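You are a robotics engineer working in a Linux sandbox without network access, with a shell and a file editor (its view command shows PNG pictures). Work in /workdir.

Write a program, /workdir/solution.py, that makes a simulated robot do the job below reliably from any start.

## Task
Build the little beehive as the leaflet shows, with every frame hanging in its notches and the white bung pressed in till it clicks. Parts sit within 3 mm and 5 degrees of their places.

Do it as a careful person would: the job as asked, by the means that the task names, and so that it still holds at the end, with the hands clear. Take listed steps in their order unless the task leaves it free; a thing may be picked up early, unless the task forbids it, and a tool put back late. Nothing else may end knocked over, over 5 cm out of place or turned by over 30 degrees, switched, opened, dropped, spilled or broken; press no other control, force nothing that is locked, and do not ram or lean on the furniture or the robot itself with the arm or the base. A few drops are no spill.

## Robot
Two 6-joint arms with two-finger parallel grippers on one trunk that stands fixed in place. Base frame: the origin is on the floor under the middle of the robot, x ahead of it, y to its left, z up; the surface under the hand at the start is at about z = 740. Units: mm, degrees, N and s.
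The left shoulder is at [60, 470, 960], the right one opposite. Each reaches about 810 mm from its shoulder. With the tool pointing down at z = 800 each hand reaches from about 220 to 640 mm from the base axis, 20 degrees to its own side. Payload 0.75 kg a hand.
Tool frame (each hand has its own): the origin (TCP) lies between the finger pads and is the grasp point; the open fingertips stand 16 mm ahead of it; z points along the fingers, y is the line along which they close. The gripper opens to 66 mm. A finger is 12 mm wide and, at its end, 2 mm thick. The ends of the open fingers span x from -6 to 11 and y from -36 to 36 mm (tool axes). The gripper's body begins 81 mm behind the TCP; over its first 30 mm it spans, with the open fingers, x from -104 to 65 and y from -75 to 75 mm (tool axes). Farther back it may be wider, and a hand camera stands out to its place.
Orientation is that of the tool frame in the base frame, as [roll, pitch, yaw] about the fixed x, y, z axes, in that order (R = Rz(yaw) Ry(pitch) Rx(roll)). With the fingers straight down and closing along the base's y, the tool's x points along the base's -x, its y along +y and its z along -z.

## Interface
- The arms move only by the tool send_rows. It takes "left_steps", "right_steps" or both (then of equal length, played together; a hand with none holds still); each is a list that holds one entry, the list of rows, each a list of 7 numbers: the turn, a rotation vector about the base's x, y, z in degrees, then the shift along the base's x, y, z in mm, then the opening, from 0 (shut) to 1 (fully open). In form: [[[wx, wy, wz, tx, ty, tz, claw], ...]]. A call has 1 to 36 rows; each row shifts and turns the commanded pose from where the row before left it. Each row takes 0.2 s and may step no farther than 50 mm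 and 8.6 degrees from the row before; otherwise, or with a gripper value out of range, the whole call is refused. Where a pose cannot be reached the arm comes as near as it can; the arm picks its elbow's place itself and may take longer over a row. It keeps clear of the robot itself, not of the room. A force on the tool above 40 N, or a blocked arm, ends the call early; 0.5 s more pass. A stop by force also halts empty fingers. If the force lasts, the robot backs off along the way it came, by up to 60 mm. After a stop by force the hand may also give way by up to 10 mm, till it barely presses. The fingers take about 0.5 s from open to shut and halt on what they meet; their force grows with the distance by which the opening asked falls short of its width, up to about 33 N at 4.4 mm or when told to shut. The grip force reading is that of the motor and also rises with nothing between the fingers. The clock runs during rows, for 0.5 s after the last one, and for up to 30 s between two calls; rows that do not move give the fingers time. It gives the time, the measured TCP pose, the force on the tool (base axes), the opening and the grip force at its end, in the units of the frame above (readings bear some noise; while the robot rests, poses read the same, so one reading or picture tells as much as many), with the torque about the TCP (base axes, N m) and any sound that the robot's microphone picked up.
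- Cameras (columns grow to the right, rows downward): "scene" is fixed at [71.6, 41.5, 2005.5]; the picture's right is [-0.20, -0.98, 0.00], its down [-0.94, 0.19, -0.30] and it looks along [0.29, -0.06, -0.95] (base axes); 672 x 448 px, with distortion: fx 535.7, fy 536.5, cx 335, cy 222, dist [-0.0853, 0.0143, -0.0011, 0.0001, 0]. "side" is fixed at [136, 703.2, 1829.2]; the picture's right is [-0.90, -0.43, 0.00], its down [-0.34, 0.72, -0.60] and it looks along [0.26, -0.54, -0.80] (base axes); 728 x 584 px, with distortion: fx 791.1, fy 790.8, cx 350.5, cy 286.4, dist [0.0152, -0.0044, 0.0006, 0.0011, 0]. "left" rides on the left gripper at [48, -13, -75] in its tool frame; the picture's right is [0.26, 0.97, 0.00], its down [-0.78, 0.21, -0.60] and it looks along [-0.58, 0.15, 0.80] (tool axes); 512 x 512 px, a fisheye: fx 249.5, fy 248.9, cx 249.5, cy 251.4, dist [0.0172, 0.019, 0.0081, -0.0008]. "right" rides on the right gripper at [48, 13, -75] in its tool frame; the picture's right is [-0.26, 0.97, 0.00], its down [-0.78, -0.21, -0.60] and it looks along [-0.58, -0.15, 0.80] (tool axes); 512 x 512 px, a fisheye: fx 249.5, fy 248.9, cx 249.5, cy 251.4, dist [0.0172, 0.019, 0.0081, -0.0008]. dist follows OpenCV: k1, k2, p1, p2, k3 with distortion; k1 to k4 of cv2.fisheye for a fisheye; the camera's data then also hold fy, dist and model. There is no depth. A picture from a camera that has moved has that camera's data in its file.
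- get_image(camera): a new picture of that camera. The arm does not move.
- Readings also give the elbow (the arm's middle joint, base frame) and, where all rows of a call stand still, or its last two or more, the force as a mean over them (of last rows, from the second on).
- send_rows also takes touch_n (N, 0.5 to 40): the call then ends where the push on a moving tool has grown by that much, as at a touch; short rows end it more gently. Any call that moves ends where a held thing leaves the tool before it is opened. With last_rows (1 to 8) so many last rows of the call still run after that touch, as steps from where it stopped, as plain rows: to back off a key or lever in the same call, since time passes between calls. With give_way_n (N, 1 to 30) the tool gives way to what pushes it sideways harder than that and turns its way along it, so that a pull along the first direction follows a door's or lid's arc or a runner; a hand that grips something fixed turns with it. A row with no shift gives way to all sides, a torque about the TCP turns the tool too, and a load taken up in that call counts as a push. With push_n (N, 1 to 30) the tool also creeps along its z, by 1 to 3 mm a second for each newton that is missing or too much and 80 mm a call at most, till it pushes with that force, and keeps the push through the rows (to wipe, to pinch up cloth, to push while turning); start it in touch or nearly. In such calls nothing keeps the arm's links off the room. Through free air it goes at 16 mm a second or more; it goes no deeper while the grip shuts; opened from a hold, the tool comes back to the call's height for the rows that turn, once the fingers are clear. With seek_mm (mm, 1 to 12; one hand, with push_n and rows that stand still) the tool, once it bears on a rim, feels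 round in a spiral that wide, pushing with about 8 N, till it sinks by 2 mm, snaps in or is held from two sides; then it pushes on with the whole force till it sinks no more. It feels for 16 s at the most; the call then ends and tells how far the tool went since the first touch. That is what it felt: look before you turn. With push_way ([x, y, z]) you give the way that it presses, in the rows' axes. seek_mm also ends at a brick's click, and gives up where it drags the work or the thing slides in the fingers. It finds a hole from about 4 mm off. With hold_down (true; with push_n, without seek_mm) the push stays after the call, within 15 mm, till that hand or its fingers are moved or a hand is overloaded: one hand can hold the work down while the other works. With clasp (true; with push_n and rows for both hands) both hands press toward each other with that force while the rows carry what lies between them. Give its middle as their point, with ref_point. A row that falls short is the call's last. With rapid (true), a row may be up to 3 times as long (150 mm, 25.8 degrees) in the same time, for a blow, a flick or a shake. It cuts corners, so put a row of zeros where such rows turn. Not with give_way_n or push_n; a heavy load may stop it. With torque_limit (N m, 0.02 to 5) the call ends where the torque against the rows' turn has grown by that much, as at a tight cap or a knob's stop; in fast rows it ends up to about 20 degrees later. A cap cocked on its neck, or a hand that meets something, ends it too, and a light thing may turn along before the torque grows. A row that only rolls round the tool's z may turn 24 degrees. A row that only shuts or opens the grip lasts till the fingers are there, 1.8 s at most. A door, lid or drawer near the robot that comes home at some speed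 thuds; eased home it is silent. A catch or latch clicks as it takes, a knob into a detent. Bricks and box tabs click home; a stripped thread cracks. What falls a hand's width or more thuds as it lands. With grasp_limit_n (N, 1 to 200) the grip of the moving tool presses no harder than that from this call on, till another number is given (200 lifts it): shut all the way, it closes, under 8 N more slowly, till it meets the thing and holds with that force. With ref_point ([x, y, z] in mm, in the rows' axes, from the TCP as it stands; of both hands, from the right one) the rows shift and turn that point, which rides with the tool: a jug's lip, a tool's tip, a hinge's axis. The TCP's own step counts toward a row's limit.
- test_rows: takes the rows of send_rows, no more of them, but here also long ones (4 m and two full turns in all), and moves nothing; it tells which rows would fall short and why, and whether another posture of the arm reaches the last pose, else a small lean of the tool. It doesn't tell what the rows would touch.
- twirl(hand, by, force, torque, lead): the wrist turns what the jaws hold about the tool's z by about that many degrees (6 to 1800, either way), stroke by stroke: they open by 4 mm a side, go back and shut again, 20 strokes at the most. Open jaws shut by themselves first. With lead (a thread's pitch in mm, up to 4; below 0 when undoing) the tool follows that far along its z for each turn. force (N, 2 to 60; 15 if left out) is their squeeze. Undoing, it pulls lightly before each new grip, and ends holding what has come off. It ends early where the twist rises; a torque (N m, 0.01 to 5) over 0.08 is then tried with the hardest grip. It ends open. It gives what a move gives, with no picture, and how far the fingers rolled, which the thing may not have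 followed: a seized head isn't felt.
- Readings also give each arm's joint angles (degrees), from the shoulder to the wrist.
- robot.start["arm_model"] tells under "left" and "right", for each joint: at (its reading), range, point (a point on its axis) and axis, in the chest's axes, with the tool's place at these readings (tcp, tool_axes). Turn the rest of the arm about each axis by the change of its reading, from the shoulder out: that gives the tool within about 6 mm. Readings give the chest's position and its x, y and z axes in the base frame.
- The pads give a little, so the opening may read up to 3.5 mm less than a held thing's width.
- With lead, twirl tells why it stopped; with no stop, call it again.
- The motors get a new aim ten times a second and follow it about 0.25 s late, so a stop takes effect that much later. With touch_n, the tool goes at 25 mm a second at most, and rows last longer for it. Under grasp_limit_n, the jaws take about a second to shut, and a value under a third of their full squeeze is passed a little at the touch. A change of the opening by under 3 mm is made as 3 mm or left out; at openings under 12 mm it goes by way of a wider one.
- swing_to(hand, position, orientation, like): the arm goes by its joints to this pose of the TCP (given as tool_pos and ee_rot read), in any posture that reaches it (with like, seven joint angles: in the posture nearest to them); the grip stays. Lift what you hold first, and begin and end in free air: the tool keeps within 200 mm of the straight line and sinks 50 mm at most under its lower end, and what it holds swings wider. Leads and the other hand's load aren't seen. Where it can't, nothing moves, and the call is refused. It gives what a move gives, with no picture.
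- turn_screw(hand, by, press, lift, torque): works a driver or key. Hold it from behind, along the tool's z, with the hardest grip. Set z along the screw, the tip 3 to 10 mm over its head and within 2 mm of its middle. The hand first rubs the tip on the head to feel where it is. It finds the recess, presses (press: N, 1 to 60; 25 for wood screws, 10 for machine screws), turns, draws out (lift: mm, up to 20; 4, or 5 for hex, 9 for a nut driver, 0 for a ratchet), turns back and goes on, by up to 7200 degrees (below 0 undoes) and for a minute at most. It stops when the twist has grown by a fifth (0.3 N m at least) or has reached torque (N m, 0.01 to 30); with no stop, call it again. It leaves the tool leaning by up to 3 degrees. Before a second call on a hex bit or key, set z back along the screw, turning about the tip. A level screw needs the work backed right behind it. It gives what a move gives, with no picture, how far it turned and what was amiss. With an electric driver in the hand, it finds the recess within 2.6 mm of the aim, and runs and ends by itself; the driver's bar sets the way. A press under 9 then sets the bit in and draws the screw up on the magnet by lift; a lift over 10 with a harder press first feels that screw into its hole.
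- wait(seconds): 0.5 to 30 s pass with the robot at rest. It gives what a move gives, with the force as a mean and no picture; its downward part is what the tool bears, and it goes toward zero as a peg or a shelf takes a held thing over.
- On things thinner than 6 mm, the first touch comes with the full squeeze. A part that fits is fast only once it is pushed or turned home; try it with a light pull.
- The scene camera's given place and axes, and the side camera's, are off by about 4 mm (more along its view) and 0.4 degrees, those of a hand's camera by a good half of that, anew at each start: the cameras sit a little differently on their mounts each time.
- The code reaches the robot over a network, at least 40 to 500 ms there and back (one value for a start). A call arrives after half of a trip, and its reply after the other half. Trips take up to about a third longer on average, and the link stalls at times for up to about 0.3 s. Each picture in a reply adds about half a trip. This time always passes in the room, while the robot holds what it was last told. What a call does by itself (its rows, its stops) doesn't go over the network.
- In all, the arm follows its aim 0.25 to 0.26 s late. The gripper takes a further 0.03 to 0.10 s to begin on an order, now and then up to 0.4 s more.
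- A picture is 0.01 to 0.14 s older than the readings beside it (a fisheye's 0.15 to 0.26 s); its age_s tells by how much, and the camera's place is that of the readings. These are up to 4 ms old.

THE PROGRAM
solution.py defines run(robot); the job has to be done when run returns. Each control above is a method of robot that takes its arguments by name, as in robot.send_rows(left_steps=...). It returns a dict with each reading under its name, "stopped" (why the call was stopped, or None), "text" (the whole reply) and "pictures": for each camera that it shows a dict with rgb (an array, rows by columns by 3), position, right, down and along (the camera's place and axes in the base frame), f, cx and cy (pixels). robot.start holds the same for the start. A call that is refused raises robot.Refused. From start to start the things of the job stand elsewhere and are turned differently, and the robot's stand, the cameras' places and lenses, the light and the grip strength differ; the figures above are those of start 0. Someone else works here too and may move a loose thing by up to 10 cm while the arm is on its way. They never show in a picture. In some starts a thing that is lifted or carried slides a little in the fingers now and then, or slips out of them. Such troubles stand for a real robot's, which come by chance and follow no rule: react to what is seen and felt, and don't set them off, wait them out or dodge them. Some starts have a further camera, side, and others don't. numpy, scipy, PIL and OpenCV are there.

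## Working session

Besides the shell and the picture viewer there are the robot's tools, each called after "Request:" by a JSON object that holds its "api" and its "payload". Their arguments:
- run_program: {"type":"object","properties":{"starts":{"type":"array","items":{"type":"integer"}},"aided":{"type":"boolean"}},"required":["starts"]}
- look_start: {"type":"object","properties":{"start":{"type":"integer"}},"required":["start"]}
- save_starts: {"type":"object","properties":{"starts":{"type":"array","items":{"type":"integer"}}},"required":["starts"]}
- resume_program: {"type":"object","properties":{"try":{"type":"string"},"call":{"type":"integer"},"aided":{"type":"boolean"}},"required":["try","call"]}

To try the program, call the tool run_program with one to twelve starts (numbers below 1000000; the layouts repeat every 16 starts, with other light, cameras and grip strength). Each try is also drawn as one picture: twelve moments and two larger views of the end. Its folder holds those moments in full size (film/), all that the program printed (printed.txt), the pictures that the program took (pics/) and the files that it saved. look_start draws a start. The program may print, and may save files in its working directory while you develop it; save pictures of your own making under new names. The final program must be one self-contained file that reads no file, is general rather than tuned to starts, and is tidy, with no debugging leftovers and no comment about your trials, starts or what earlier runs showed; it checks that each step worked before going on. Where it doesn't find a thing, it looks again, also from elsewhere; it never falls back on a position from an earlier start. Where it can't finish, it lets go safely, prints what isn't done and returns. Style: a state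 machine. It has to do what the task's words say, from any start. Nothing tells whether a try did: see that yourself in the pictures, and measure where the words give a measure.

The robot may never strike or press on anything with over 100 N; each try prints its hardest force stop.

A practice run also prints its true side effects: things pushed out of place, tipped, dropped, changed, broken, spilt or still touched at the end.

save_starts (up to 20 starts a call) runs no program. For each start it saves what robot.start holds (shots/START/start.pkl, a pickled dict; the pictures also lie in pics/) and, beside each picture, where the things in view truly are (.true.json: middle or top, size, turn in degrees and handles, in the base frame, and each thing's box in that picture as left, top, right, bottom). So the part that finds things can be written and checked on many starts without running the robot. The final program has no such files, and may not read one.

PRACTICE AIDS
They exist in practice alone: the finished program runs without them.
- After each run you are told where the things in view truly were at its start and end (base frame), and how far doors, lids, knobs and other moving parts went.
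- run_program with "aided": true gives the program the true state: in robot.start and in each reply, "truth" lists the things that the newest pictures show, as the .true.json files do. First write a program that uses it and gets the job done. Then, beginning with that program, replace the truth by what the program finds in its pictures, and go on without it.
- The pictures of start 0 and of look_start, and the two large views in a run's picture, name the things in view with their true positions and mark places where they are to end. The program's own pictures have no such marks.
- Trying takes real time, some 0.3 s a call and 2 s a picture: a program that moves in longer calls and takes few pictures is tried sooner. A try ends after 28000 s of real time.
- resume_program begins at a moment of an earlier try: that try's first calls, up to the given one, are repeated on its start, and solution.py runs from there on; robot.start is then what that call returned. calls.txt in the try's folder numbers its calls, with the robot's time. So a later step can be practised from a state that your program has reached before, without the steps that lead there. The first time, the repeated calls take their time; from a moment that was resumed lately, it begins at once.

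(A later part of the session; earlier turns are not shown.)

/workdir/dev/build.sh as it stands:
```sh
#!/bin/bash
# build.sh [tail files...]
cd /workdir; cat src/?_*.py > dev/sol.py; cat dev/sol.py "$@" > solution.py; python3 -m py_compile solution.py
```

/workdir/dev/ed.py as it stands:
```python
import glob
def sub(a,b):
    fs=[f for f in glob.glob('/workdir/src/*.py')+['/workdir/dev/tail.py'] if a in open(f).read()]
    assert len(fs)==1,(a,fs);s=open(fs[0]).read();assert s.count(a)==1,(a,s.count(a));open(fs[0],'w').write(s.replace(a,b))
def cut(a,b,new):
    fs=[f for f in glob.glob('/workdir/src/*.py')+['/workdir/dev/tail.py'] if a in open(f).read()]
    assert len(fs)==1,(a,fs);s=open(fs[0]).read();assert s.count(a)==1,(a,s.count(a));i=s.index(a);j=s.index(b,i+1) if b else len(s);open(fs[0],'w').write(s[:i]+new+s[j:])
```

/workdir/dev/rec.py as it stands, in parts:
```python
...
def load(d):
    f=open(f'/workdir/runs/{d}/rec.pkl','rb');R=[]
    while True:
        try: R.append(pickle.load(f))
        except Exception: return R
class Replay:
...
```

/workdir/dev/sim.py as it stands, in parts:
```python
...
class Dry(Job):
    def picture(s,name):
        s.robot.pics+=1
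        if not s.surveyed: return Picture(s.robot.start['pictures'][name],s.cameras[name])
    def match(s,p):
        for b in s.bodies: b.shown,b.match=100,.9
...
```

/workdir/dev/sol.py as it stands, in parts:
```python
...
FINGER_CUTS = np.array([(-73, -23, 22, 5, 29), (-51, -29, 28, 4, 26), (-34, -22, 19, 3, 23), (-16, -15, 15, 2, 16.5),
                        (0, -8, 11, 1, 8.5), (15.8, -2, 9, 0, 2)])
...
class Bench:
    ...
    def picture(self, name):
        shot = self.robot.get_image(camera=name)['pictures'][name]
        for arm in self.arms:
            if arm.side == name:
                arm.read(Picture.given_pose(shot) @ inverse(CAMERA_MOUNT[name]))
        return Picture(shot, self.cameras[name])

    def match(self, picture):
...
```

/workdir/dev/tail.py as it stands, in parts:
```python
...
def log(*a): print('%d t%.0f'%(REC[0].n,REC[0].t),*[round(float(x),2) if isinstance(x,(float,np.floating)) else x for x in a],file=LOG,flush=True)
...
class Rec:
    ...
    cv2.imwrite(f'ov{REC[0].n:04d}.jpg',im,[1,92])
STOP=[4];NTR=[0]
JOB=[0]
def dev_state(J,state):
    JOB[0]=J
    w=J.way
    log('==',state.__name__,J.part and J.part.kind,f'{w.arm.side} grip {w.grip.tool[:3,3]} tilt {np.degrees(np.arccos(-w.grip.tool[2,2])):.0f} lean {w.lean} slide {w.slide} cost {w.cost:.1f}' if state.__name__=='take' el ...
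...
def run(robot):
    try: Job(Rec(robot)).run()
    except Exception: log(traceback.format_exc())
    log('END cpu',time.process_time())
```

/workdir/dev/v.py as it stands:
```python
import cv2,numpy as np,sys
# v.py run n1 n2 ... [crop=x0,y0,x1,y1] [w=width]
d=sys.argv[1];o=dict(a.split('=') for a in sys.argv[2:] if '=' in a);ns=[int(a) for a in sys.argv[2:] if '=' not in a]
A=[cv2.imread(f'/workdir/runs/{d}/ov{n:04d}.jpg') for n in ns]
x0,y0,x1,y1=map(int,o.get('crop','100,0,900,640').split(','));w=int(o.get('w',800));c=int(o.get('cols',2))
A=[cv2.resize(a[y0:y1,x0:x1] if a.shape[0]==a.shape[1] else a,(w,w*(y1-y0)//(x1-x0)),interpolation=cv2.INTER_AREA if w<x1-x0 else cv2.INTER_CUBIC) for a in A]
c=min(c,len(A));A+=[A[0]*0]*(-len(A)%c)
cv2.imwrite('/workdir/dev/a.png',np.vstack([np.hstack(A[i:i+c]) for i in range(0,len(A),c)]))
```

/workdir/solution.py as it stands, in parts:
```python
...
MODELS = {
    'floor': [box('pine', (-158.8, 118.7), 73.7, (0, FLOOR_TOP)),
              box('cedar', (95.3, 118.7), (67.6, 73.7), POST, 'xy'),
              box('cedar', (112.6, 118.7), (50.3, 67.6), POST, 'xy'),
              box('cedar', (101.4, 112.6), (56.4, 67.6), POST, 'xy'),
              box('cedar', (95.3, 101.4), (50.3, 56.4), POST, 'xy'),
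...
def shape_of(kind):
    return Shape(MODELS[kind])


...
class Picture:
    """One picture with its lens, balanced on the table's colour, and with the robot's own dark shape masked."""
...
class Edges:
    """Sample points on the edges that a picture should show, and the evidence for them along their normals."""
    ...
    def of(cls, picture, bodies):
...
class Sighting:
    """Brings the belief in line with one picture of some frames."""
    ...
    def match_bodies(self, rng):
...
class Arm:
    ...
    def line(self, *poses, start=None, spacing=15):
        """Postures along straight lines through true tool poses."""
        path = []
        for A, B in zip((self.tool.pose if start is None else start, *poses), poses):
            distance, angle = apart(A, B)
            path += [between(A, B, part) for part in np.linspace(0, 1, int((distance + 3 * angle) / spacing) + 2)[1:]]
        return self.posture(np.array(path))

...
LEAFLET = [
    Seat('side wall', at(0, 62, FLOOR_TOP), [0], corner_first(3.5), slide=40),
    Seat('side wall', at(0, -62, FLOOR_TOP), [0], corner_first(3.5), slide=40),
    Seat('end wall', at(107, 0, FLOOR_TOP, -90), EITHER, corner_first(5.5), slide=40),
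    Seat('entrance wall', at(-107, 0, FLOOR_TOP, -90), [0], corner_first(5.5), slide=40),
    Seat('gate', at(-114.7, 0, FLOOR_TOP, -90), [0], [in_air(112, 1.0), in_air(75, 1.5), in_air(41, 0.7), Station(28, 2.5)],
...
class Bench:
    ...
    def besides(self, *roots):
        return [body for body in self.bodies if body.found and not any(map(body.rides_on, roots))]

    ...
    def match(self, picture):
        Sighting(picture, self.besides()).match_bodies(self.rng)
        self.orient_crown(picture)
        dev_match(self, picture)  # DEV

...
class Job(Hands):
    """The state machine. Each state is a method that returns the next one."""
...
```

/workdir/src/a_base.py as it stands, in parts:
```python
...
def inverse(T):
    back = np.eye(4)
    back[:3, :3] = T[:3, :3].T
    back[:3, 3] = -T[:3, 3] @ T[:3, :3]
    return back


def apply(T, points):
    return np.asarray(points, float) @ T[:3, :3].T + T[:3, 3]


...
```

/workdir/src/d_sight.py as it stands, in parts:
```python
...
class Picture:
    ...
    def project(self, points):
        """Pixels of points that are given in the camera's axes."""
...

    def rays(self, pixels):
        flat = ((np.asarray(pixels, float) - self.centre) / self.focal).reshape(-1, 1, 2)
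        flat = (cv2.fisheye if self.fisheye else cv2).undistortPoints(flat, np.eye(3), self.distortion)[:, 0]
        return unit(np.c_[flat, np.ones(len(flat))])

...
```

Request:
{"api": "run_program", "payload": {"starts": [4,13,1,3,9,6], "aided": true}}

```text
start 4: the program ran to its end; ended at 905 s after 484 calls; force stops 0; side effects: hv gate is still touched; picture: runs/011_start4/film.png
truly, at the start (base frame, mm): hive floor middle [453.0, -60.0, 809.0], turned -96.0 degrees; notched side wall middle [544.0, 282.0, 798.0], turned -90.0 degrees; notched side wall middle [596.0, 282.0, 798.0], turned -90.0 degrees; end wall middle [492.0, 214.0, 798.0], turned -90.0 degrees; entrance wall middle [488.0, 350.0, 798.0], turned -90.0 degrees; wax frame middle [357.0, 411.0, 808.0], turned -81.0 degrees; wax frame middle [364.0, 368.0, 808.0], turned -81.0 degrees; wax frame middle [370.0, 324.0, 808.0], turned -81.0 degrees; wax frame middle [377.0, 281.0, 808.0], turned -81.0 degrees; queen excluder middle [384.0, 237.0, 802.0], turned -81.0 degrees; candy feeder middle [615.0, -144.0, 782.0], turned -19.0 degrees; entrance gate middle [291.0, 70.0, 770.0], turned -103.0 degrees; crown board middle [333.0, -414.0, 751.0], turned -99.0 degrees; hive roof middle [549.0, -406.0, 768.0], turned -95.0 degrees; feed hole bung middle [626.0, 51.0, 750.0], turned 5.0 degrees; small parts block middle [295.0, 41.0, 753.0], turned -103.0 degrees
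truly, at the end (base frame, mm): hive floor middle [430.0, 15.0, 809.0], turned -108.0 degrees; notched side wall middle [483.0, -24.0, 802.0], turned -108.0 degrees; notched side wall middle [365.0, 16.0, 802.0], turned -108.0 degrees; end wall middle [391.0, -106.0, 802.0], turned -18.0 degrees; entrance wall middle [458.0, 101.0, 802.0], turned 162.0 degrees; wax frame middle [357.0, 411.0, 808.0], turned -81.0 degrees; wax frame middle [364.0, 368.0, 808.0], turned -81.0 degrees; wax frame middle [370.0, 324.0, 808.0], turned -81.0 degrees; wax frame middle [377.0, 281.0, 808.0], turned -81.0 degrees; queen excluder middle [384.0, 237.0, 802.0], turned -81.0 degrees; candy feeder middle [615.0, -144.0, 782.0], turned -19.0 degrees; entrance gate middle [464.0, 113.0, 817.0], turned 161.0 degrees; crown board middle [333.0, -414.0, 751.0], turned -99.0 degrees; hive roof middle [549.0, -406.0, 768.0], turned -95.0 degrees; feed hole bung middle [626.0, 51.0, 750.0], turned 5.0 degrees; small parts block middle [294.0, 41.0, 753.0], turned -102.0 degrees
Setback: the gate does not go in
Setback: the gate does not go in
Setback: the gate does not go in
Setback: the gate does not go in

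start 13: the program ran to its end; ended at 525 s after 175 calls; force stops 0; side effects: none; picture: runs/011_start13/film.png
truly, at the start (base frame, mm): hive floor middle [477.0, -13.0, 809.0], turned -87.0 degrees; notched side wall middle [559.0, 341.0, 798.0], turned -98.0 degrees; notched side wall middle [611.0, 334.0, 798.0], turned -98.0 degrees; end wall middle [498.0, 282.0, 798.0], turned -98.0 degrees; entrance wall middle [514.0, 417.0, 798.0], turned -98.0 degrees; wax frame middle [358.0, 418.0, 808.0], turned -84.0 degrees; wax frame middle [363.0, 374.0, 808.0], turned -84.0 degrees; wax frame middle [367.0, 331.0, 808.0], turned -84.0 degrees; wax frame middle [372.0, 287.0, 808.0], turned -84.0 degrees; queen excluder middle [377.0, 243.0, 802.0], turned -84.0 degrees; candy feeder middle [325.0, -109.0, 782.0], turned 168.0 degrees; entrance gate middle [314.0, 82.0, 770.0], turned -91.0 degrees; crown board middle [428.0, -415.0, 751.0], turned -103.0 degrees; hive roof middle [623.0, -385.0, 768.0], turned 90.0 degrees; feed hole bung middle [600.0, -65.0, 750.0], turned 21.0 degrees; frame cradle middle [367.0, 331.0, 791.0], turned -84.0 degrees
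truly, at the end (base frame, mm): hive floor middle [461.0, -29.0, 809.0], turned -149.0 degrees; notched side wall middle [559.0, 341.0, 798.0], turned -98.0 degrees; notched side wall middle [611.0, 334.0, 798.0], turned -98.0 degrees; end wall middle [498.0, 282.0, 798.0], turned -98.0 degrees; entrance wall middle [514.0, 417.0, 798.0], turned -98.0 degrees; wax frame middle [358.0, 418.0, 808.0], turned -84.0 degrees; wax frame middle [363.0, 374.0, 808.0], turned -84.0 degrees; wax frame middle [367.0, 331.0, 808.0], turned -84.0 degrees; wax frame middle [372.0, 287.0, 808.0], turned -84.0 degrees; queen excluder middle [377.0, 243.0, 802.0], turned -84.0 degrees; entrance gate middle [305.0, 101.0, 769.0], turned -110.0 degrees; crown board middle [428.0, -415.0, 751.0], turned -103.0 degrees; hive roof middle [623.0, -385.0, 768.0], turned 90.0 degrees; feed hole bung middle [600.0, -65.0, 750.0], turned 21.0 degrees; slotted board middle [559.0, 341.0, 750.0], turned -98.0 degrees; frame cradle middle [367.0, 331.0, 791.0], turned -84.0 degrees
Setback: the feeder is nowhere to be seen
Setback: the feeder is nowhere to be seen
Setback: the feeder is nowhere to be seen
Setback: the feeder is nowhere to be seen

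start 1: the program ran to its end; ended at 506 s after 231 calls; force stops 0; side effects: none; picture: runs/011_start1/film.png
truly, at the start (base frame, mm): hive floor middle [559.0, -46.0, 809.0], turned -83.0 degrees; notched side wall middle [590.0, 296.0, 798.0], turned -103.0 degrees; notched side wall middle [641.0, 284.0, 798.0], turned -103.0 degrees; end wall middle [524.0, 242.0, 798.0], turned -103.0 degrees; entrance wall middle [551.0, 375.0, 798.0], turned -103.0 degrees; wax frame middle [395.0, 413.0, 808.0], turned -92.0 degrees; wax frame middle [393.0, 369.0, 808.0], turned -92.0 degrees; wax frame middle [392.0, 325.0, 808.0], turned -92.0 degrees; wax frame middle [390.0, 281.0, 808.0], turned -92.0 degrees; queen excluder middle [388.0, 237.0, 802.0], turned -92.0 degrees; candy feeder middle [327.0, -138.0, 782.0], turned -38.0 degrees; entrance gate middle [389.0, 110.0, 770.0], turned -90.0 degrees; crown board middle [446.0, -362.0, 751.0], turned -87.0 degrees; hive roof middle [664.0, -368.0, 768.0], turned 89.0 degrees; feed hole bung middle [358.0, -38.0, 750.0], turned 113.0 degrees; small parts block middle [399.0, 82.0, 753.0], turned -90.0 degrees
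truly, at the end (base frame, mm): hive floor middle [525.0, 22.0, 809.0], turned -94.0 degrees; notched side wall middle [587.0, -1.0, 802.0], turned -94.0 degrees; notched side wall middle [643.0, 290.0, 798.0], turned -102.0 degrees; end wall middle [528.0, 244.0, 798.0], turned -102.0 degrees; entrance wall middle [551.0, 378.0, 798.0], turned -102.0 degrees; wax frame middle [395.0, 413.0, 808.0], turned -92.0 degrees; wax frame middle [393.0, 369.0, 808.0], turned -92.0 degrees; wax frame middle [392.0, 325.0, 808.0], turned -92.0 degrees; wax frame middle [390.0, 281.0, 808.0], turned -92.0 degrees; queen excluder middle [388.0, 237.0, 802.0], turned -92.0 degrees; candy feeder middle [327.0, -138.0, 782.0], turned -38.0 degrees; entrance gate middle [389.0, 110.0, 770.0], turned -90.0 degrees; crown board middle [446.0, -362.0, 751.0], turned -87.0 degrees; hive roof middle [664.0, -368.0, 768.0], turned 89.0 degrees; feed hole bung middle [358.0, -38.0, 750.0], turned 113.0 degrees; small parts block middle [399.0, 82.0, 753.0], turned -90.0 degrees
Setback: the left arm stopped: stopped in row 14 (left hand): the held thing left the tool; the commanded pose is now the measured one
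Setback: the fingers did not get round the side wall
Setback: the floor has moved
Setback: the floor has moved

start 3: the program ran to its end; ended at 1080 s after 593 calls; force stops 0; side effects: hv gate is still touched; picture: runs/011_start3/film.png
truly, at the start (base frame, mm): hive floor middle [489.0, -54.0, 809.0], turned -85.0 degrees; notched side wall middle [531.0, 281.0, 798.0], turned -90.0 degrees; notched side wall middle [583.0, 281.0, 798.0], turned -90.0 degrees; end wall middle [479.0, 213.0, 798.0], turned -90.0 degrees; entrance wall middle [475.0, 349.0, 798.0], turned -90.0 degrees; wax frame middle [331.0, 352.0, 808.0], turned -78.0 degrees; wax frame middle [341.0, 309.0, 808.0], turned -78.0 degrees; wax frame middle [350.0, 267.0, 808.0], turned -78.0 degrees; wax frame middle [360.0, 224.0, 808.0], turned -78.0 degrees; queen excluder middle [369.0, 181.0, 802.0], turned -78.0 degrees; candy feeder middle [325.0, -167.0, 782.0], turned 128.0 degrees; entrance gate middle [281.0, 57.0, 770.0], turned -68.0 degrees; crown board middle [312.0, -415.0, 751.0], turned -80.0 degrees; hive roof middle [512.0, -428.0, 768.0], turned 90.0 degrees; feed hole bung middle [298.0, -258.0, 750.0], turned -82.0 degrees; frame cradle middle [350.0, 267.0, 791.0], turned -78.0 degrees
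truly, at the end (base frame, mm): hive floor middle [452.0, 11.0, 809.0], turned -110.0 degrees; notched side wall middle [503.0, -30.0, 802.0], turned -110.0 degrees; notched side wall middle [387.0, 14.0, 802.0], turned -110.0 degrees; end wall middle [408.0, -109.0, 802.0], turned -20.0 degrees; entrance wall middle [483.0, 96.0, 802.0], turned 160.0 degrees; wax frame middle [331.0, 353.0, 808.0], turned -78.0 degrees; wax frame middle [341.0, 310.0, 808.0], turned -78.0 degrees; wax frame middle [350.0, 267.0, 808.0], turned -78.0 degrees; wax frame middle [359.0, 224.0, 808.0], turned -78.0 degrees; queen excluder middle [369.0, 181.0, 802.0], turned -78.0 degrees; candy feeder middle [325.0, -167.0, 782.0], turned 128.0 degrees; entrance gate middle [489.0, 108.0, 818.0], turned 159.0 degrees; crown board middle [312.0, -415.0, 751.0], turned -80.0 degrees; hive roof middle [512.0, -428.0, 768.0], turned 90.0 degrees; feed hole bung middle [298.0, -258.0, 750.0], turned -82.0 degrees; small parts block middle [302.0, 36.0, 753.0], turned -68.0 degrees
Setback: the gate does not go in
Setback: the gate does not go in
Setback: the gate does not go in
Setback: the gate does not go in

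start 9: the program ran to its end; ended at 743 s after 444 calls; force stops 0; side effects: hv gate is still touched; picture: runs/011_start9/film.png
truly, at the start (base frame, mm): hive floor middle [537.0, -11.0, 809.0], turned -123.0 degrees; notched side wall middle [575.0, 317.0, 798.0], turned -77.0 degrees; notched side wall middle [625.0, 329.0, 798.0], turned -77.0 degrees; end wall middle [540.0, 239.0, 798.0], turned -77.0 degrees; entrance wall middle [505.0, 371.0, 798.0], turned -77.0 degrees; wax frame middle [353.0, 382.0, 808.0], turned -89.0 degrees; wax frame middle [354.0, 338.0, 808.0], turned -89.0 degrees; wax frame middle [354.0, 294.0, 808.0], turned -89.0 degrees; wax frame middle [354.0, 250.0, 808.0], turned -89.0 degrees; queen excluder middle [355.0, 206.0, 802.0], turned -89.0 degrees; candy feeder middle [354.0, -105.0, 782.0], turned -14.0 degrees; entrance gate middle [330.0, 99.0, 770.0], turned -91.0 degrees; crown board middle [398.0, -336.0, 751.0], turned -96.0 degrees; hive roof middle [605.0, -332.0, 768.0], turned -86.0 degrees; feed hole bung middle [293.0, -152.0, 750.0], turned -6.0 degrees; small parts block middle [340.0, 71.0, 753.0], turned -91.0 degrees
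truly, at the end (base frame, mm): hive floor middle [502.0, 33.0, 809.0], turned -101.0 degrees; notched side wall middle [559.0, 2.0, 802.0], turned -101.0 degrees; notched side wall middle [437.0, 27.0, 802.0], turned -101.0 degrees; end wall middle [477.0, -92.0, 802.0], turned -11.0 degrees; entrance wall middle [519.0, 122.0, 802.0], turned 169.0 degrees; wax frame middle [353.0, 382.0, 808.0], turned -89.0 degrees; wax frame middle [354.0, 338.0, 808.0], turned -89.0 degrees; wax frame middle [354.0, 294.0, 808.0], turned -89.0 degrees; wax frame middle [354.0, 250.0, 808.0], turned -89.0 degrees; queen excluder middle [355.0, 206.0, 802.0], turned -89.0 degrees; candy feeder middle [354.0, -105.0, 782.0], turned -14.0 degrees; entrance gate middle [523.0, 134.0, 853.0], turned 168.0 degrees; crown board middle [398.0, -336.0, 751.0], turned -96.0 degrees; hive roof middle [605.0, -332.0, 768.0], turned -86.0 degrees; feed hole bung middle [293.0, -152.0, 750.0], turned -6.0 degrees; small parts block middle [339.0, 71.0, 753.0], turned -91.0 degrees
Setback: the floor has moved
Setback: the gate does not go in
Setback: the gate does not go in
Setback: the gate does not go in

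start 6: the program ran to its end; ended at 1045 s after 698 calls; force stops 2, the hardest at 43 N; side effects: hv gate is still touched; picture: runs/011_start6/film.png
truly, at the start (base frame, mm): hive floor middle [529.0, -8.0, 809.0], turned -120.0 degrees; notched side wall middle [604.0, 336.0, 798.0], turned -87.0 degrees; notched side wall middle [656.0, 338.0, 798.0], turned -87.0 degrees; end wall middle [556.0, 265.0, 798.0], turned -87.0 degrees; entrance wall middle [544.0, 400.0, 798.0], turned -87.0 degrees; wax frame middle [407.0, 383.0, 808.0], turned -99.0 degrees; wax frame middle [400.0, 340.0, 808.0], turned -99.0 degrees; wax frame middle [393.0, 296.0, 808.0], turned -99.0 degrees; wax frame middle [387.0, 253.0, 808.0], turned -99.0 degrees; queen excluder middle [380.0, 209.0, 802.0], turned -99.0 degrees; candy feeder middle [333.0, -95.0, 782.0], turned 165.0 degrees; entrance gate middle [325.0, 121.0, 770.0], turned -87.0 degrees; crown board middle [374.0, -360.0, 751.0], turned -99.0 degrees; hive roof middle [586.0, -350.0, 768.0], turned -81.0 degrees; feed hole bung middle [325.0, 4.0, 750.0], turned 79.0 degrees; small parts block middle [337.0, 95.0, 753.0], turned -87.0 degrees
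truly, at the end (base frame, mm): hive floor middle [474.0, 75.0, 809.0], turned -106.0 degrees; notched side wall middle [529.0, 40.0, 802.0], turned -106.0 degrees; notched side wall middle [409.0, 72.0, 802.0], turned -106.0 degrees; end wall middle [439.0, -47.0, 802.0], turned -16.0 degrees; entrance wall middle [499.0, 163.0, 802.0], turned 164.0 degrees; wax frame middle [404.0, 384.0, 808.0], turned -103.0 degrees; wax frame middle [394.0, 342.0, 808.0], turned -103.0 degrees; wax frame middle [384.0, 299.0, 808.0], turned -103.0 degrees; wax frame middle [375.0, 256.0, 808.0], turned -103.0 degrees; queen excluder middle [365.0, 214.0, 802.0], turned -103.0 degrees; candy feeder middle [333.0, -95.0, 782.0], turned 165.0 degrees; entrance gate middle [506.0, 170.0, 878.0], turned 164.0 degrees; crown board middle [374.0, -360.0, 751.0], turned -99.0 degrees; hive roof middle [586.0, -350.0, 768.0], turned -81.0 degrees; feed hole bung middle [325.0, 4.0, 750.0], turned 79.0 degrees; small parts block middle [337.0, 95.0, 753.0], turned -86.0 degrees
Setback: the fingers did not get round the side wall
Setback: the entrance wall does not go in
Setback: the left arm stopped: stopped in row 8 (left hand): the force on the tool passed its limit at 43 N (the readings are from after the stop); the commanded pose is now the measured one
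Setback: the left arm stopped: stopped in row 8 (left hand): the force on the tool passed its limit at 42 N (the readings are from after the stop); the commanded pose is now the measured one
```

```bash
cd /workdir; cat > dev/lg <<'E'
#!/usr/bin/env python3
# lg run [from to [all]] : summary, or the lines of a range
import sys,re,glob
for d in sorted(glob.glob(f'/workdir/runs/{sys.argv[1]}')):
    L=[re.sub(r' +',' ',l.rstrip()).replace('[ ','[') for l in open(d+'/log.txt')]
    if len(sys.argv)>2:
        for l in L:
            m=re.match(r'(\d+) t\d+ (.*)',l)
            if m and int(sys.argv[2])<=int(m[1])<=int(sys.argv[3]) and (len(sys.argv)>4 or 'look' not in l): print(m[1],re.sub(r'(?<![\d])0\.','.',m[2]).replace('steer ','').replace('miss ','')[:170])
        continue
    o=d.split('/')[-1]+':';z=None;c=0
    for l in L:
        w=l.split()
        if len(w)<3 or not w[0].isdigit():
            if 'Error' in l and 'enough' not in l: o+=' !!'+l
            continue
        if w[2]=='steer': c+=1
        elif w[2] in('==','TROUBLE','CHECK','BADFIND','END'):
            if c: o+=f'x{c}';c=0
            if w[2]=='==' and w[3]=='take': o+=f' {w[0]}:{w[4][:3]}'+('L' if 'left' in w else 'R')+w[w.index('tilt')+1]+('' if w[w.index('lean')+1]=='0' else '/')
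            elif w[2]=='==' and w[3] in('slide_hive','set_aside','draw_near','finish','put_back'): o+=f' {w[0]}:{w[3].upper()[:7]}'
            elif w[2]=='TROUBLE': o+=f' <{w[0]} '+' '.join(w[4:]).replace('stopped: stopped in row','').replace('the ','')[:52]+'>'
            elif w[2]=='BADFIND': o+=f' {w[0]}BADFIND:{w[3]}'
            elif w[2]=='END': o+=f' END {w[0]} {w[1]} cpu{float(w[4]):.0f}'
    print(o)
E
chmod +x dev/lg; dev/lg '011*'; dev/lg 011_start9 285 345
```

```text
011_start1: 18:SLIDE_H <36 left arm  14 (left hand): held thing left tool; comm> 41:SLIDE_H 62:sidL50 <77 fingers did not get round side wall> 84:sidL60x17 184:SLIDE_H <203 floor has moved> 207:SLIDE_H <231 floor has moved> END 231 t506 cpu78
011_start13: 19BADFIND:feeder 20BADFIND:feeder 22BADFIND:feeder 26BADFIND:feeder 28BADFIND:feeder <40 feeder is nowhere to be seen> <85 feeder is nowhere to be seen> <130 feeder is nowhere to be seen> <175 feeder is nowhere to be seen> END 175 t525 cpu80
011_start3: 15:SLIDE_H 33:sidL40x9 93:SLIDE_H 115:sidL20x8 157:endL40x16 255:entL20x8 317:gatL20x10 <411 gate does not go in>x6 <467 gate does not go in>x9 <539 gate does not go in>x6 <593 gate does not go in> END 593 t1078 cpu116
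011_start4: 16:SLIDE_H 39:sidL40x7 84:SLIDE_H 100:sidL20x10 148:endL40x7 198:entL20x9 256:gatL20 <284 gate does not go in>x9 <342 gate does not go in>x9 <413 gate does not go in>x9 <484 gate does not go in> END 484 t904 cpu116
011_start6: 11:SLIDE_H 30:sidL40x10 99:SLIDE_H 121:sidL30 <135 fingers did not get round side wall> 139:sidL20x8 193:endL40x17 281:entL20x36 <462 entrance wall does not go in>x35 633:gatL20x2 <671 left arm  8 (left hand): force on tool passed its li>x3 <698 left arm  8 (left hand): force on tool passed its li> END 698 t1045 cpu134
011_start9: 11:SLIDE_H 31:sidL30x9 91:sidL0x8 149:endL10x9 197:SLIDE_H <217 floor has moved> 221:SLIDE_H 238:entL20x8 291:gatL20x5 <343 gate does not go in>x4 <386 gate does not go in>x7 <444 gate does not go in> END 444 t742 cpu106
287 == check entrance wall
290 CHECK entrance wall [.0 -.2 .1 .0 .2 .2] T-B [.2 .3 -.1] tilt 0
290 == choose entrance wall
291 plan 2 [505.0 35.3 -102.0]
291 == take gate left grip [-.0 -11.2 56.5] tilt 20 lean 0 slide .0 cost .0
303 == carry gate
309 == insert gate
314 z112 [-.0 .2 1.6 -.1 -.5 .1] hand [.6 .5 -1.2] Fz -3.7 T-B [.6 .0 -.7] tilt 0
322 z112 [.2 .3 .2 .6 -.3 .1] hand [.6 .5 -1.3] Fz -3.4 T-B [.8 .3 -.1] tilt 1
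329 z112 [.2 .1 1.2 -.2 .2 -.1] hand [.6 .5 -1.2] Fz -3.7 T-B [.7 .5 -.3] tilt 0
335 z112 [-.2 .7 .6 -.0 -.1 -.2] hand [.5 .5 -1.2] Fz -3.9 T-B [1.2 .1 -.6] tilt 0
338 z75 [.4 -.1 -.4 -.1 -.0 .0] hand [.5 .6 -1.1] Fz -.2 T-B [1.0 .6 -.6] tilt 0
343 TROUBLE the gate does not go in
343 == recover gate
```

```bash
cd /workdir; dev/lg 011_start9 336 343 a | grep look; dev/lg 011_start4 290 342; dev/lg 011_start3 380 411;  ls runs/011_start9/ov03[34]*; python3 dev/v.py 011_start9 337 338 342 343 w=700
```

```text
337 look right lea.5 rac.7 sid.5 sid.6 end.9 ent.7 cra.7 fra.7 fra.4 exc.8 flo.7 blo.6 gat.8
338 look left lea1.0 roo.7 rac.7 sid.9 sid.0 end.1 ent.2 cra.8 exc.8 flo.8 blo.8 gat.2
342 look right lea.6 rac.7 sid.5 sid.6 end.9 ent.7 cra.7 fra.7 fra.5 exc.8 flo.7 blo.6
343 look left lea1.0 rac.8 sid.8 end.1 ent.2 cra.8 flo.8 blo.8 gat.2
343 look left lea1.0 rac.8 sid.8 end.1 ent.2 cra.8 flo.8 blo.8 gat.2
290 == insert gate
296 z112 [.8 -.7 -1.3 -1.1 -.4 -.0] hand [.3 .1 -1.9] Fz -4.3 T-B [.4 1.2 -.8] tilt 2
299 z112 [.5 -.8 -.2 -.8 -.6 .1] hand [.3 .0 -1.2] Fz -3.3 T-B [1.5 1.1 -.9] tilt 1
302 z75 [-.8 .8 -.3 1.2 -.1 .0] hand [.3 -.1 -2.4] Fz .8 T-B [.6 1.0 -1.5] tilt 0
309 z112 [.2 -.1 .5 -.7 -.1 .0] hand [.2 -.1 -1.9] Fz -1.5 T-B [.9 1.0 -1.6] tilt 1
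314 z75 [.1 .2 .4 .6 -.4 -.0] hand [.3 -.3 -2.5] Fz -1.4 T-B [1.2 .7 -1.3] tilt 1
323 z112 [-.1 .2 -.5 -.3 .1 .2] hand [.2 -.1 -2.3] Fz -4.8 T-B [.8 .7 -1.6] tilt 1
326 z75 [-1.0 .2 1.7 .3 -.0 .3] hand [.2 -.2 -2.5] Fz .0 T-B [.8 .8 -1.6] tilt 1
333 z112 [-.0 -.6 -.9 -.8 .0 -.2] hand [.4 -.3 -1.7] Fz -2.0 T-B [.4 .4 -4.2] tilt 5
337 z75 [-.7 -1.2 -3.8 -3.0 -.0 .1] hand [.6 3.3 1.2] Fz -.1 T-B [.6 .9 -.7] tilt 4
342 TROUBLE the gate does not go in
342 == recover gate
381 z112 [.4 -.6 -.6 -.4 -.0 -.1] hand [.6 -1.2 -1.4] Fz -1.9 T-B [1.5 .4 -.5] tilt 1
386 z75 [-.4 -.0 2.1 -.0 .1 -.1] hand [.5 -1.2 -1.3] Fz -2.4 T-B [1.7 1.0 -1.1] tilt 0
392 z75 [-.0 -.0 .5 -.1 .2 -.4] hand [.6 -1.2 -1.2] Fz -.1 T-B [1.7 1.3 -.5] tilt 0
402 z112 [-.0 .7 .2 .4 .1 -.2] hand [.4 -1.3 -1.4] Fz -3.8 T-B [1.1 1.3 -1.1] tilt 0
408 z75 [.2 -.4 -.8 -.1 .2 .1] hand [.4 -1.3 -1.4] Fz 1.6 T-B [1.1 1.3 -1.2] tilt 1
411 TROUBLE the gate does not go in
411 == recover gate
runs/011_start9/ov0331.jpg
runs/011_start9/ov0332.jpg
runs/011_start9/ov0334.jpg
runs/011_start9/ov0335.jpg
runs/011_start9/ov0337.jpg
runs/011_start9/ov0338.jpg
runs/011_start9/ov0342.jpg
runs/011_start9/ov0343.jpg
runs/011_start9/ov0348.jpg
```

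View /workdir/dev/a.png

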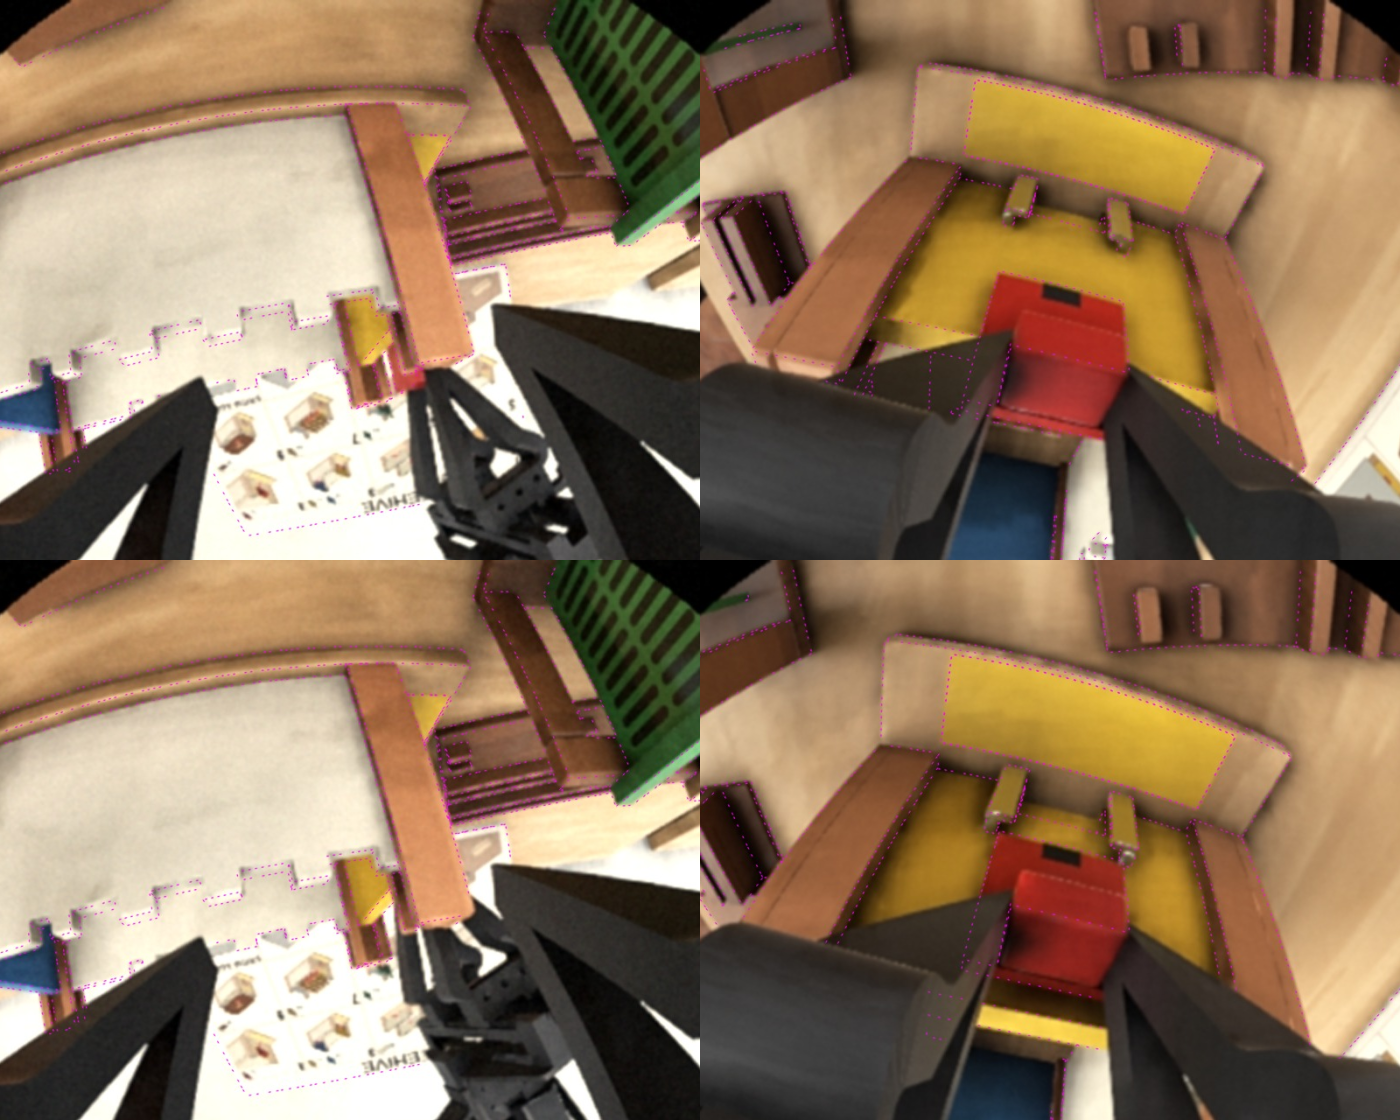

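```bash
cd /workdir/dev; cat > z.py <<'E'
import cv2,numpy as np,sys,pickle
# z.py run:n:x0,y0,x1,y1 ... [w=] [cols=] raw crops
o=dict(a.split('=') for a in sys.argv[1:] if '=' in a);w=int(o.get('w',700));A=[]
for a in sys.argv[1:]:
    if '=' in a: continue
    d,n,c=a.split(':');f=open(f'/workdir/runs/{d}/rec.pkl','rb')
    for i in range(int(n)+1): r=pickle.load(f)
    x0,y0,x1,y1=map(int,c.split(','));im=r[2]['pictures'][r[1]['camera']]['rgb'][y0:y1,x0:x1,::-1]
    A.append(cv2.resize(im,(w,A[0].shape[0] if A else w*(y1-y0)//(x1-x0)),interpolation=cv2.INTER_CUBIC))
c=min(int(o.get('cols',2)),len(A));A+=[A[0]*0]*(-len(A)%c)
cv2.imwrite('/workdir/dev/a.png',np.vstack([np.hstack(A[i:i+c]) for i in range(0,len(A),c)]))
E
python3 z.py 011_start9:343:180,100,330,260 011_start9:290:100,40,400,360 w=700; du -sh ../runs; df -h /workdir | tail -1
```

```text
2.7G	../runs
/dev/vda        252G  4.3G   77G   6% /
```

View /workdir/dev/a.png

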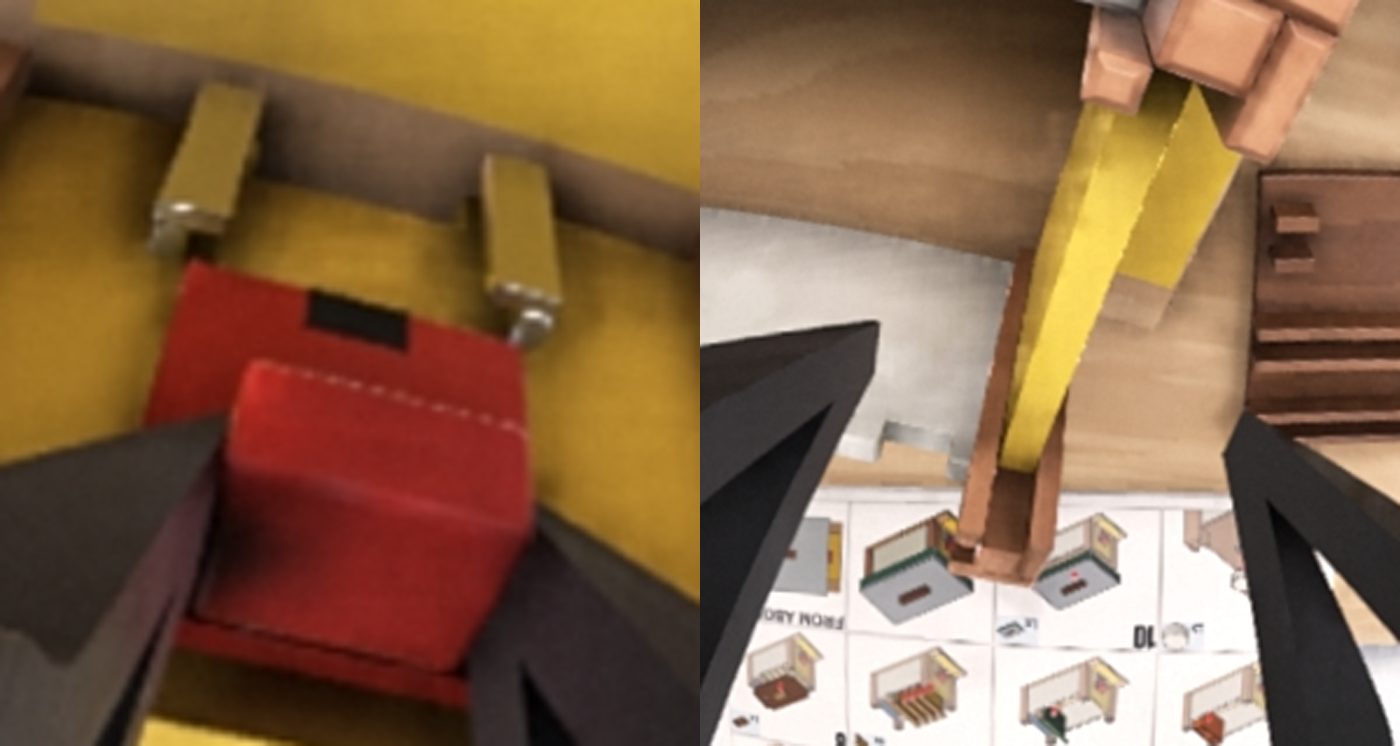

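```bash
cd /workdir/dev; export OMP_NUM_THREADS=1 OPENBLAS_NUM_THREADS=1; python3 - <<'E'
from ed import *
sub("        Sighting(picture, self.besides()).match_bodies(self.rng)\n        self.orient","        dev_snap(self, 'm')  # DEV\n        Sighting(picture, self.besides()).match_bodies(self.rng)\n        self.orient")
sub("STOP=[4];NTR=[0]","""class Pk(pickle.Pickler):
    def persistent_id(s,o):
        if isinstance(o,type) and o.__name__ in globals() and globals()[o.__name__] is o: return ('class',o.__name__)
        if isinstance(o,Shape): return ('shape',[k for k in MODELS if shape_of(k) is o][0])
        if isinstance(o,Seat) and o in LEAFLET: return ('seat',LEAFLET.index(o))
        if o is REC[0]: return ('robot',0)
def dev_snap(J,tag):
    f=f'{tag}{REC[0].n:04d}.pkl'
    if isinstance(REC[0],Rec) and not os.path.exists(f): Pk(open(f,'wb')).dump(J)
STOP=[4];NTR=[0]""")
sub("    JOB[0]=J\n","    JOB[0]=J;dev_snap(J,state.__name__)\n")
E
./build.sh dev/tail.py; cat > mk.py <<'E'
import sys,os;sys.path[:0]=['/workdir','/workdir/dev'];d=sys.argv[1];os.makedirs('/tmp/rp/'+d,exist_ok=True);os.chdir('/tmp/rp/'+d)
import solution as S,rec
S.dev_match=lambda *a:0
try: S.Job(S.Rec(rec.Replay(d))).run()
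except (KeyboardInterrupt,RuntimeError): pass
os.system(f'rm rec.pkl; mv *.pkl /workdir/runs/{d}/; tail -1 log.txt')
E
cat > sn.py <<'E'
import sys,os,pickle,functools;sys.path[:0]=['/workdir','/workdir/dev'];os.makedirs('/tmp/rp',exist_ok=True);os.chdir('/tmp/rp')
import solution as S,rec,cv2,numpy as np
from solution import *
os.chdir('/workdir/dev');S.dev_match=S.dev_snap=lambda *a:0;S.dev_find=lambda r,x:x
class Up(pickle.Unpickler):
    def persistent_load(s,p): return {'class':lambda n:getattr(S,n),'shape':S.shape_of,'seat':S.LEAFLET.__getitem__,'robot':lambda _:None}[p[0]](p[1])
def job(d,n,tag='m'): return Up(open(f'/workdir/runs/{d}/{tag}{n:04d}.pkl','rb')).load()
@functools.lru_cache(None)
def index(d):
    f=open(f'/workdir/runs/{d}/rec.pkl','rb');o=[]
    while True:
        o.append(f.tell())
        try: pickle.load(f)
        except Exception: return o
def call(d,n): f=open(f'/workdir/runs/{d}/rec.pkl','rb');f.seek(index(d)[n]);return pickle.load(f)
def shot(d,n):
    J=job(d,n);_,kw,r=call(d,n);c=kw['camera'];P=Picture(r['pictures'][c],J.cameras[c])
    if hasattr(J,'mask_hands'): J.mask_hands(P)
    return J,P
def draw(J,P,box=None,w=700,kinds=None,h=None):
    E=Edges.of(P,J.besides());B=J.besides()
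    if box is None:
        p=E.pixel[[B[i].kind in kinds for i in E.body]] if kinds else E.pixel;c=(p.min(0)+p.max(0))/2;r=np.ptp(p,axis=0).max()/2+12;box=(*(c-r),*(c+r))
    x0,y0,x1,y1=box;k=w/(x1-x0);im=np.uint8(np.clip(np.exp(P.logs)-25,0,255))[:,:,::-1].copy();im[cv2.morphologyEx(P.hidden,cv2.MORPH_GRADIENT,np.ones((2,2)))>0]=(120,120,0)
    im=cv2.warpAffine(im,np.array([[k,0,-k*x0],[0,k,-k*y0]]),(w,h or int(round(k*(y1-y0)))),flags=cv2.INTER_CUBIC)
    for p,t in zip((E.pixel-(x0,y0))*k,E.along): cv2.line(im,np.int32((p-1.5*t)*16).tolist(),np.int32((p+1.5*t)*16).tolist(),(255,0,255) if k<2.5 else (255,255,0),1,cv2.LINE_AA,4)
    return im
def show(A,c=2):
    c=min(c,len(A));A=list(A)+[A[0]*0]*(-len(A)%c);cv2.imwrite('/workdir/dev/a.png',np.vstack([np.hstack(A[i:i+c]) for i in range(0,len(A),c)]))
def rep(J): return ' '.join(f'{b.kind[:3]}{b.match:.1f}/{b.shown:.0f}'.replace('0.','.') for b in J.besides() if b.shown)
E
(python3 mk.py 011_start9 & python3 mk.py 011_start6; wait) 2>&1 | tail; (python3 mk.py 011_start1 & python3 mk.py 011_start13; wait) 2>&1 | tail;  (python3 mk.py 011_start4 & python3 mk.py 011_start3; wait) 2>&1 | tail; ./lg 011_start9 291 312 a | grep -v == | sed 's/lea[.0-9]* //;s/fra[.0-9]* //g;s/roo[.0-9]* //'
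```

```text
444 t742 TROUBLE the gate does not go in
Setback: the floor has moved
Setback: the gate does not go in
Setback: the gate does not go in
Setback: the gate does not go in
698 t1045 TROUBLE the left arm stopped: stopped in row 8 (left hand): the force on the tool passed its limit at 42 N (the readings are from after the stop); the commanded pose is now the measured one
Setback: the fingers did not get round the side wall
Setback: the entrance wall does not go in
Setback: the left arm stopped: stopped in row 8 (left hand): the force on the tool passed its limit at 43 N (the readings are from after the stop); the commanded pose is now the measured one
Setback: the left arm stopped: stopped in row 8 (left hand): the force on the tool passed its limit at 42 N (the readings are from after the stop); the commanded pose is now the measured one
175 t525 TROUBLE the feeder is nowhere to be seen
Setback: the feeder is nowhere to be seen
Setback: the feeder is nowhere to be seen
Setback: the feeder is nowhere to be seen
Setback: the feeder is nowhere to be seen
231 t506 TROUBLE the floor has moved
Setback: the left arm stopped: stopped in row 14 (left hand): the held thing left the tool; the commanded pose is now the measured one
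Setback: the fingers did not get round the side wall
Setback: the floor has moved
Setback: the floor has moved
593 t1078 TROUBLE the gate does not go in
Setback: the gate does not go in
Setback: the gate does not go in
Setback: the gate does not go in
Setback: the gate does not go in
484 t904 TROUBLE the gate does not go in
Setback: the gate does not go in
Setback: the gate does not go in
Setback: the gate does not go in
Setback: the gate does not go in
291 look scene rac.7 sid.9 sid.6 end.5 cra.9 exc.7 cro.9 fee.6 flo.7 blo1.0 gat.9 bun1.0
291 plan 2 [505.0 35.3 -102.0]
294 look left rac.8 sid.6 sid.5 end.9 ent.9 cra.8 exc.9 fee.5 flo.6 blo.9 gat.9
298 look left rac.8 sid.7 ent.9 cra.7 exc1.0 fee.3 flo.6 blo.9 gat.9
301 look left rac.8 sid.7 ent.8 cra.7 exc.9 fee.2 flo.6 blo.9 gat.6
304 look left rac.8 sid.4 ent.4 cra.7 exc.7 fee.3 flo.7 blo.9 gat.8
308 look right rac.9 sid.5 sid.6 end.9 ent.9 cra.8 exc.8 flo.7 blo.7 gat.8
309 look left rac.7 sid.7 sid.3 end.7 ent.4 cra.8 exc.7 cro.9 fee.5 flo.7 blo.9 gat.3
```

```bash
cd /workdir/dev; export OMP_NUM_THREADS=1 OPENBLAS_NUM_THREADS=1; python3 - <<'E'
from ed import *
sub("""        return Picture(shot, self.cameras[name])
""","""        return self.mask_hands(Picture(shot, self.cameras[name]))

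    def mask_hands(self, picture):
        for arm in self.arms:
            if arm.camera is picture.camera:
                for side, cuts in itertools.product((-1, 1), zip(FINGER_CUTS[2:], FINGER_CUTS[3:])):
                    corners = [(x, side * (arm.width / 2 + y), z) for z, *spans in cuts for x in spans[:2] for y in spans[2:]]
                    picture.hide(apply(inverse(arm.camera.local), corners))
        return picture
""")
sub("""    def rays(self, pixels):""","""    def hide(self, corners):
        hull = cv2.convexHull(np.int32(np.rint(self.project(corners))))
        cv2.fillConvexPoly(self.hidden, hull, 1)
        cv2.polylines(self.hidden, [hull], True, 1, 4)

    def rays(self, pixels):""")
E
./build.sh dev/tail.py; cat > t.py <<'E'
from sn import *
A=[]
for d,n,k in [('011_start9',343,['gate']),('011_start9',298,['gate']),('011_start9',308,['gate']),('011_start9',294,['entrance wall'])]:
    J,P=shot(d,n);J.match(P);print(rep(J));A.append(draw(J,P,(170,100,350,280) if n==343 else None,kinds=k,h=700))
show(A)
E
python3 t.py
```

```text
lea1.0/33 rac.8/81 sid.9/35 end.1/20 ent.3/131 cra.8/47 flo.8/513 blo.8/82 gat.3/46
lea.3/71 rac.8/60 sid.7/50 ent.9/9 cra.7/111 exc1.0/22 fee.3/26 flo.6/221 blo.9/154 gat.9/72
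lea.5/63 rac.9/144 sid.5/26 sid.6/130 end.9/16 ent.9/9 cra.8/61 fra.8/32 fra.4/9 exc.8/67 flo.7/418 blo.7/20 gat.8/39
lea.3/89 rac.8/101 sid.6/14 sid.5/71 end.9/8 ent.9/9 cra.8/138 fra.9/35 fra.9/12 exc.9/56 fee.5/65 flo.6/291 blo.9/158 gat.9/66
```

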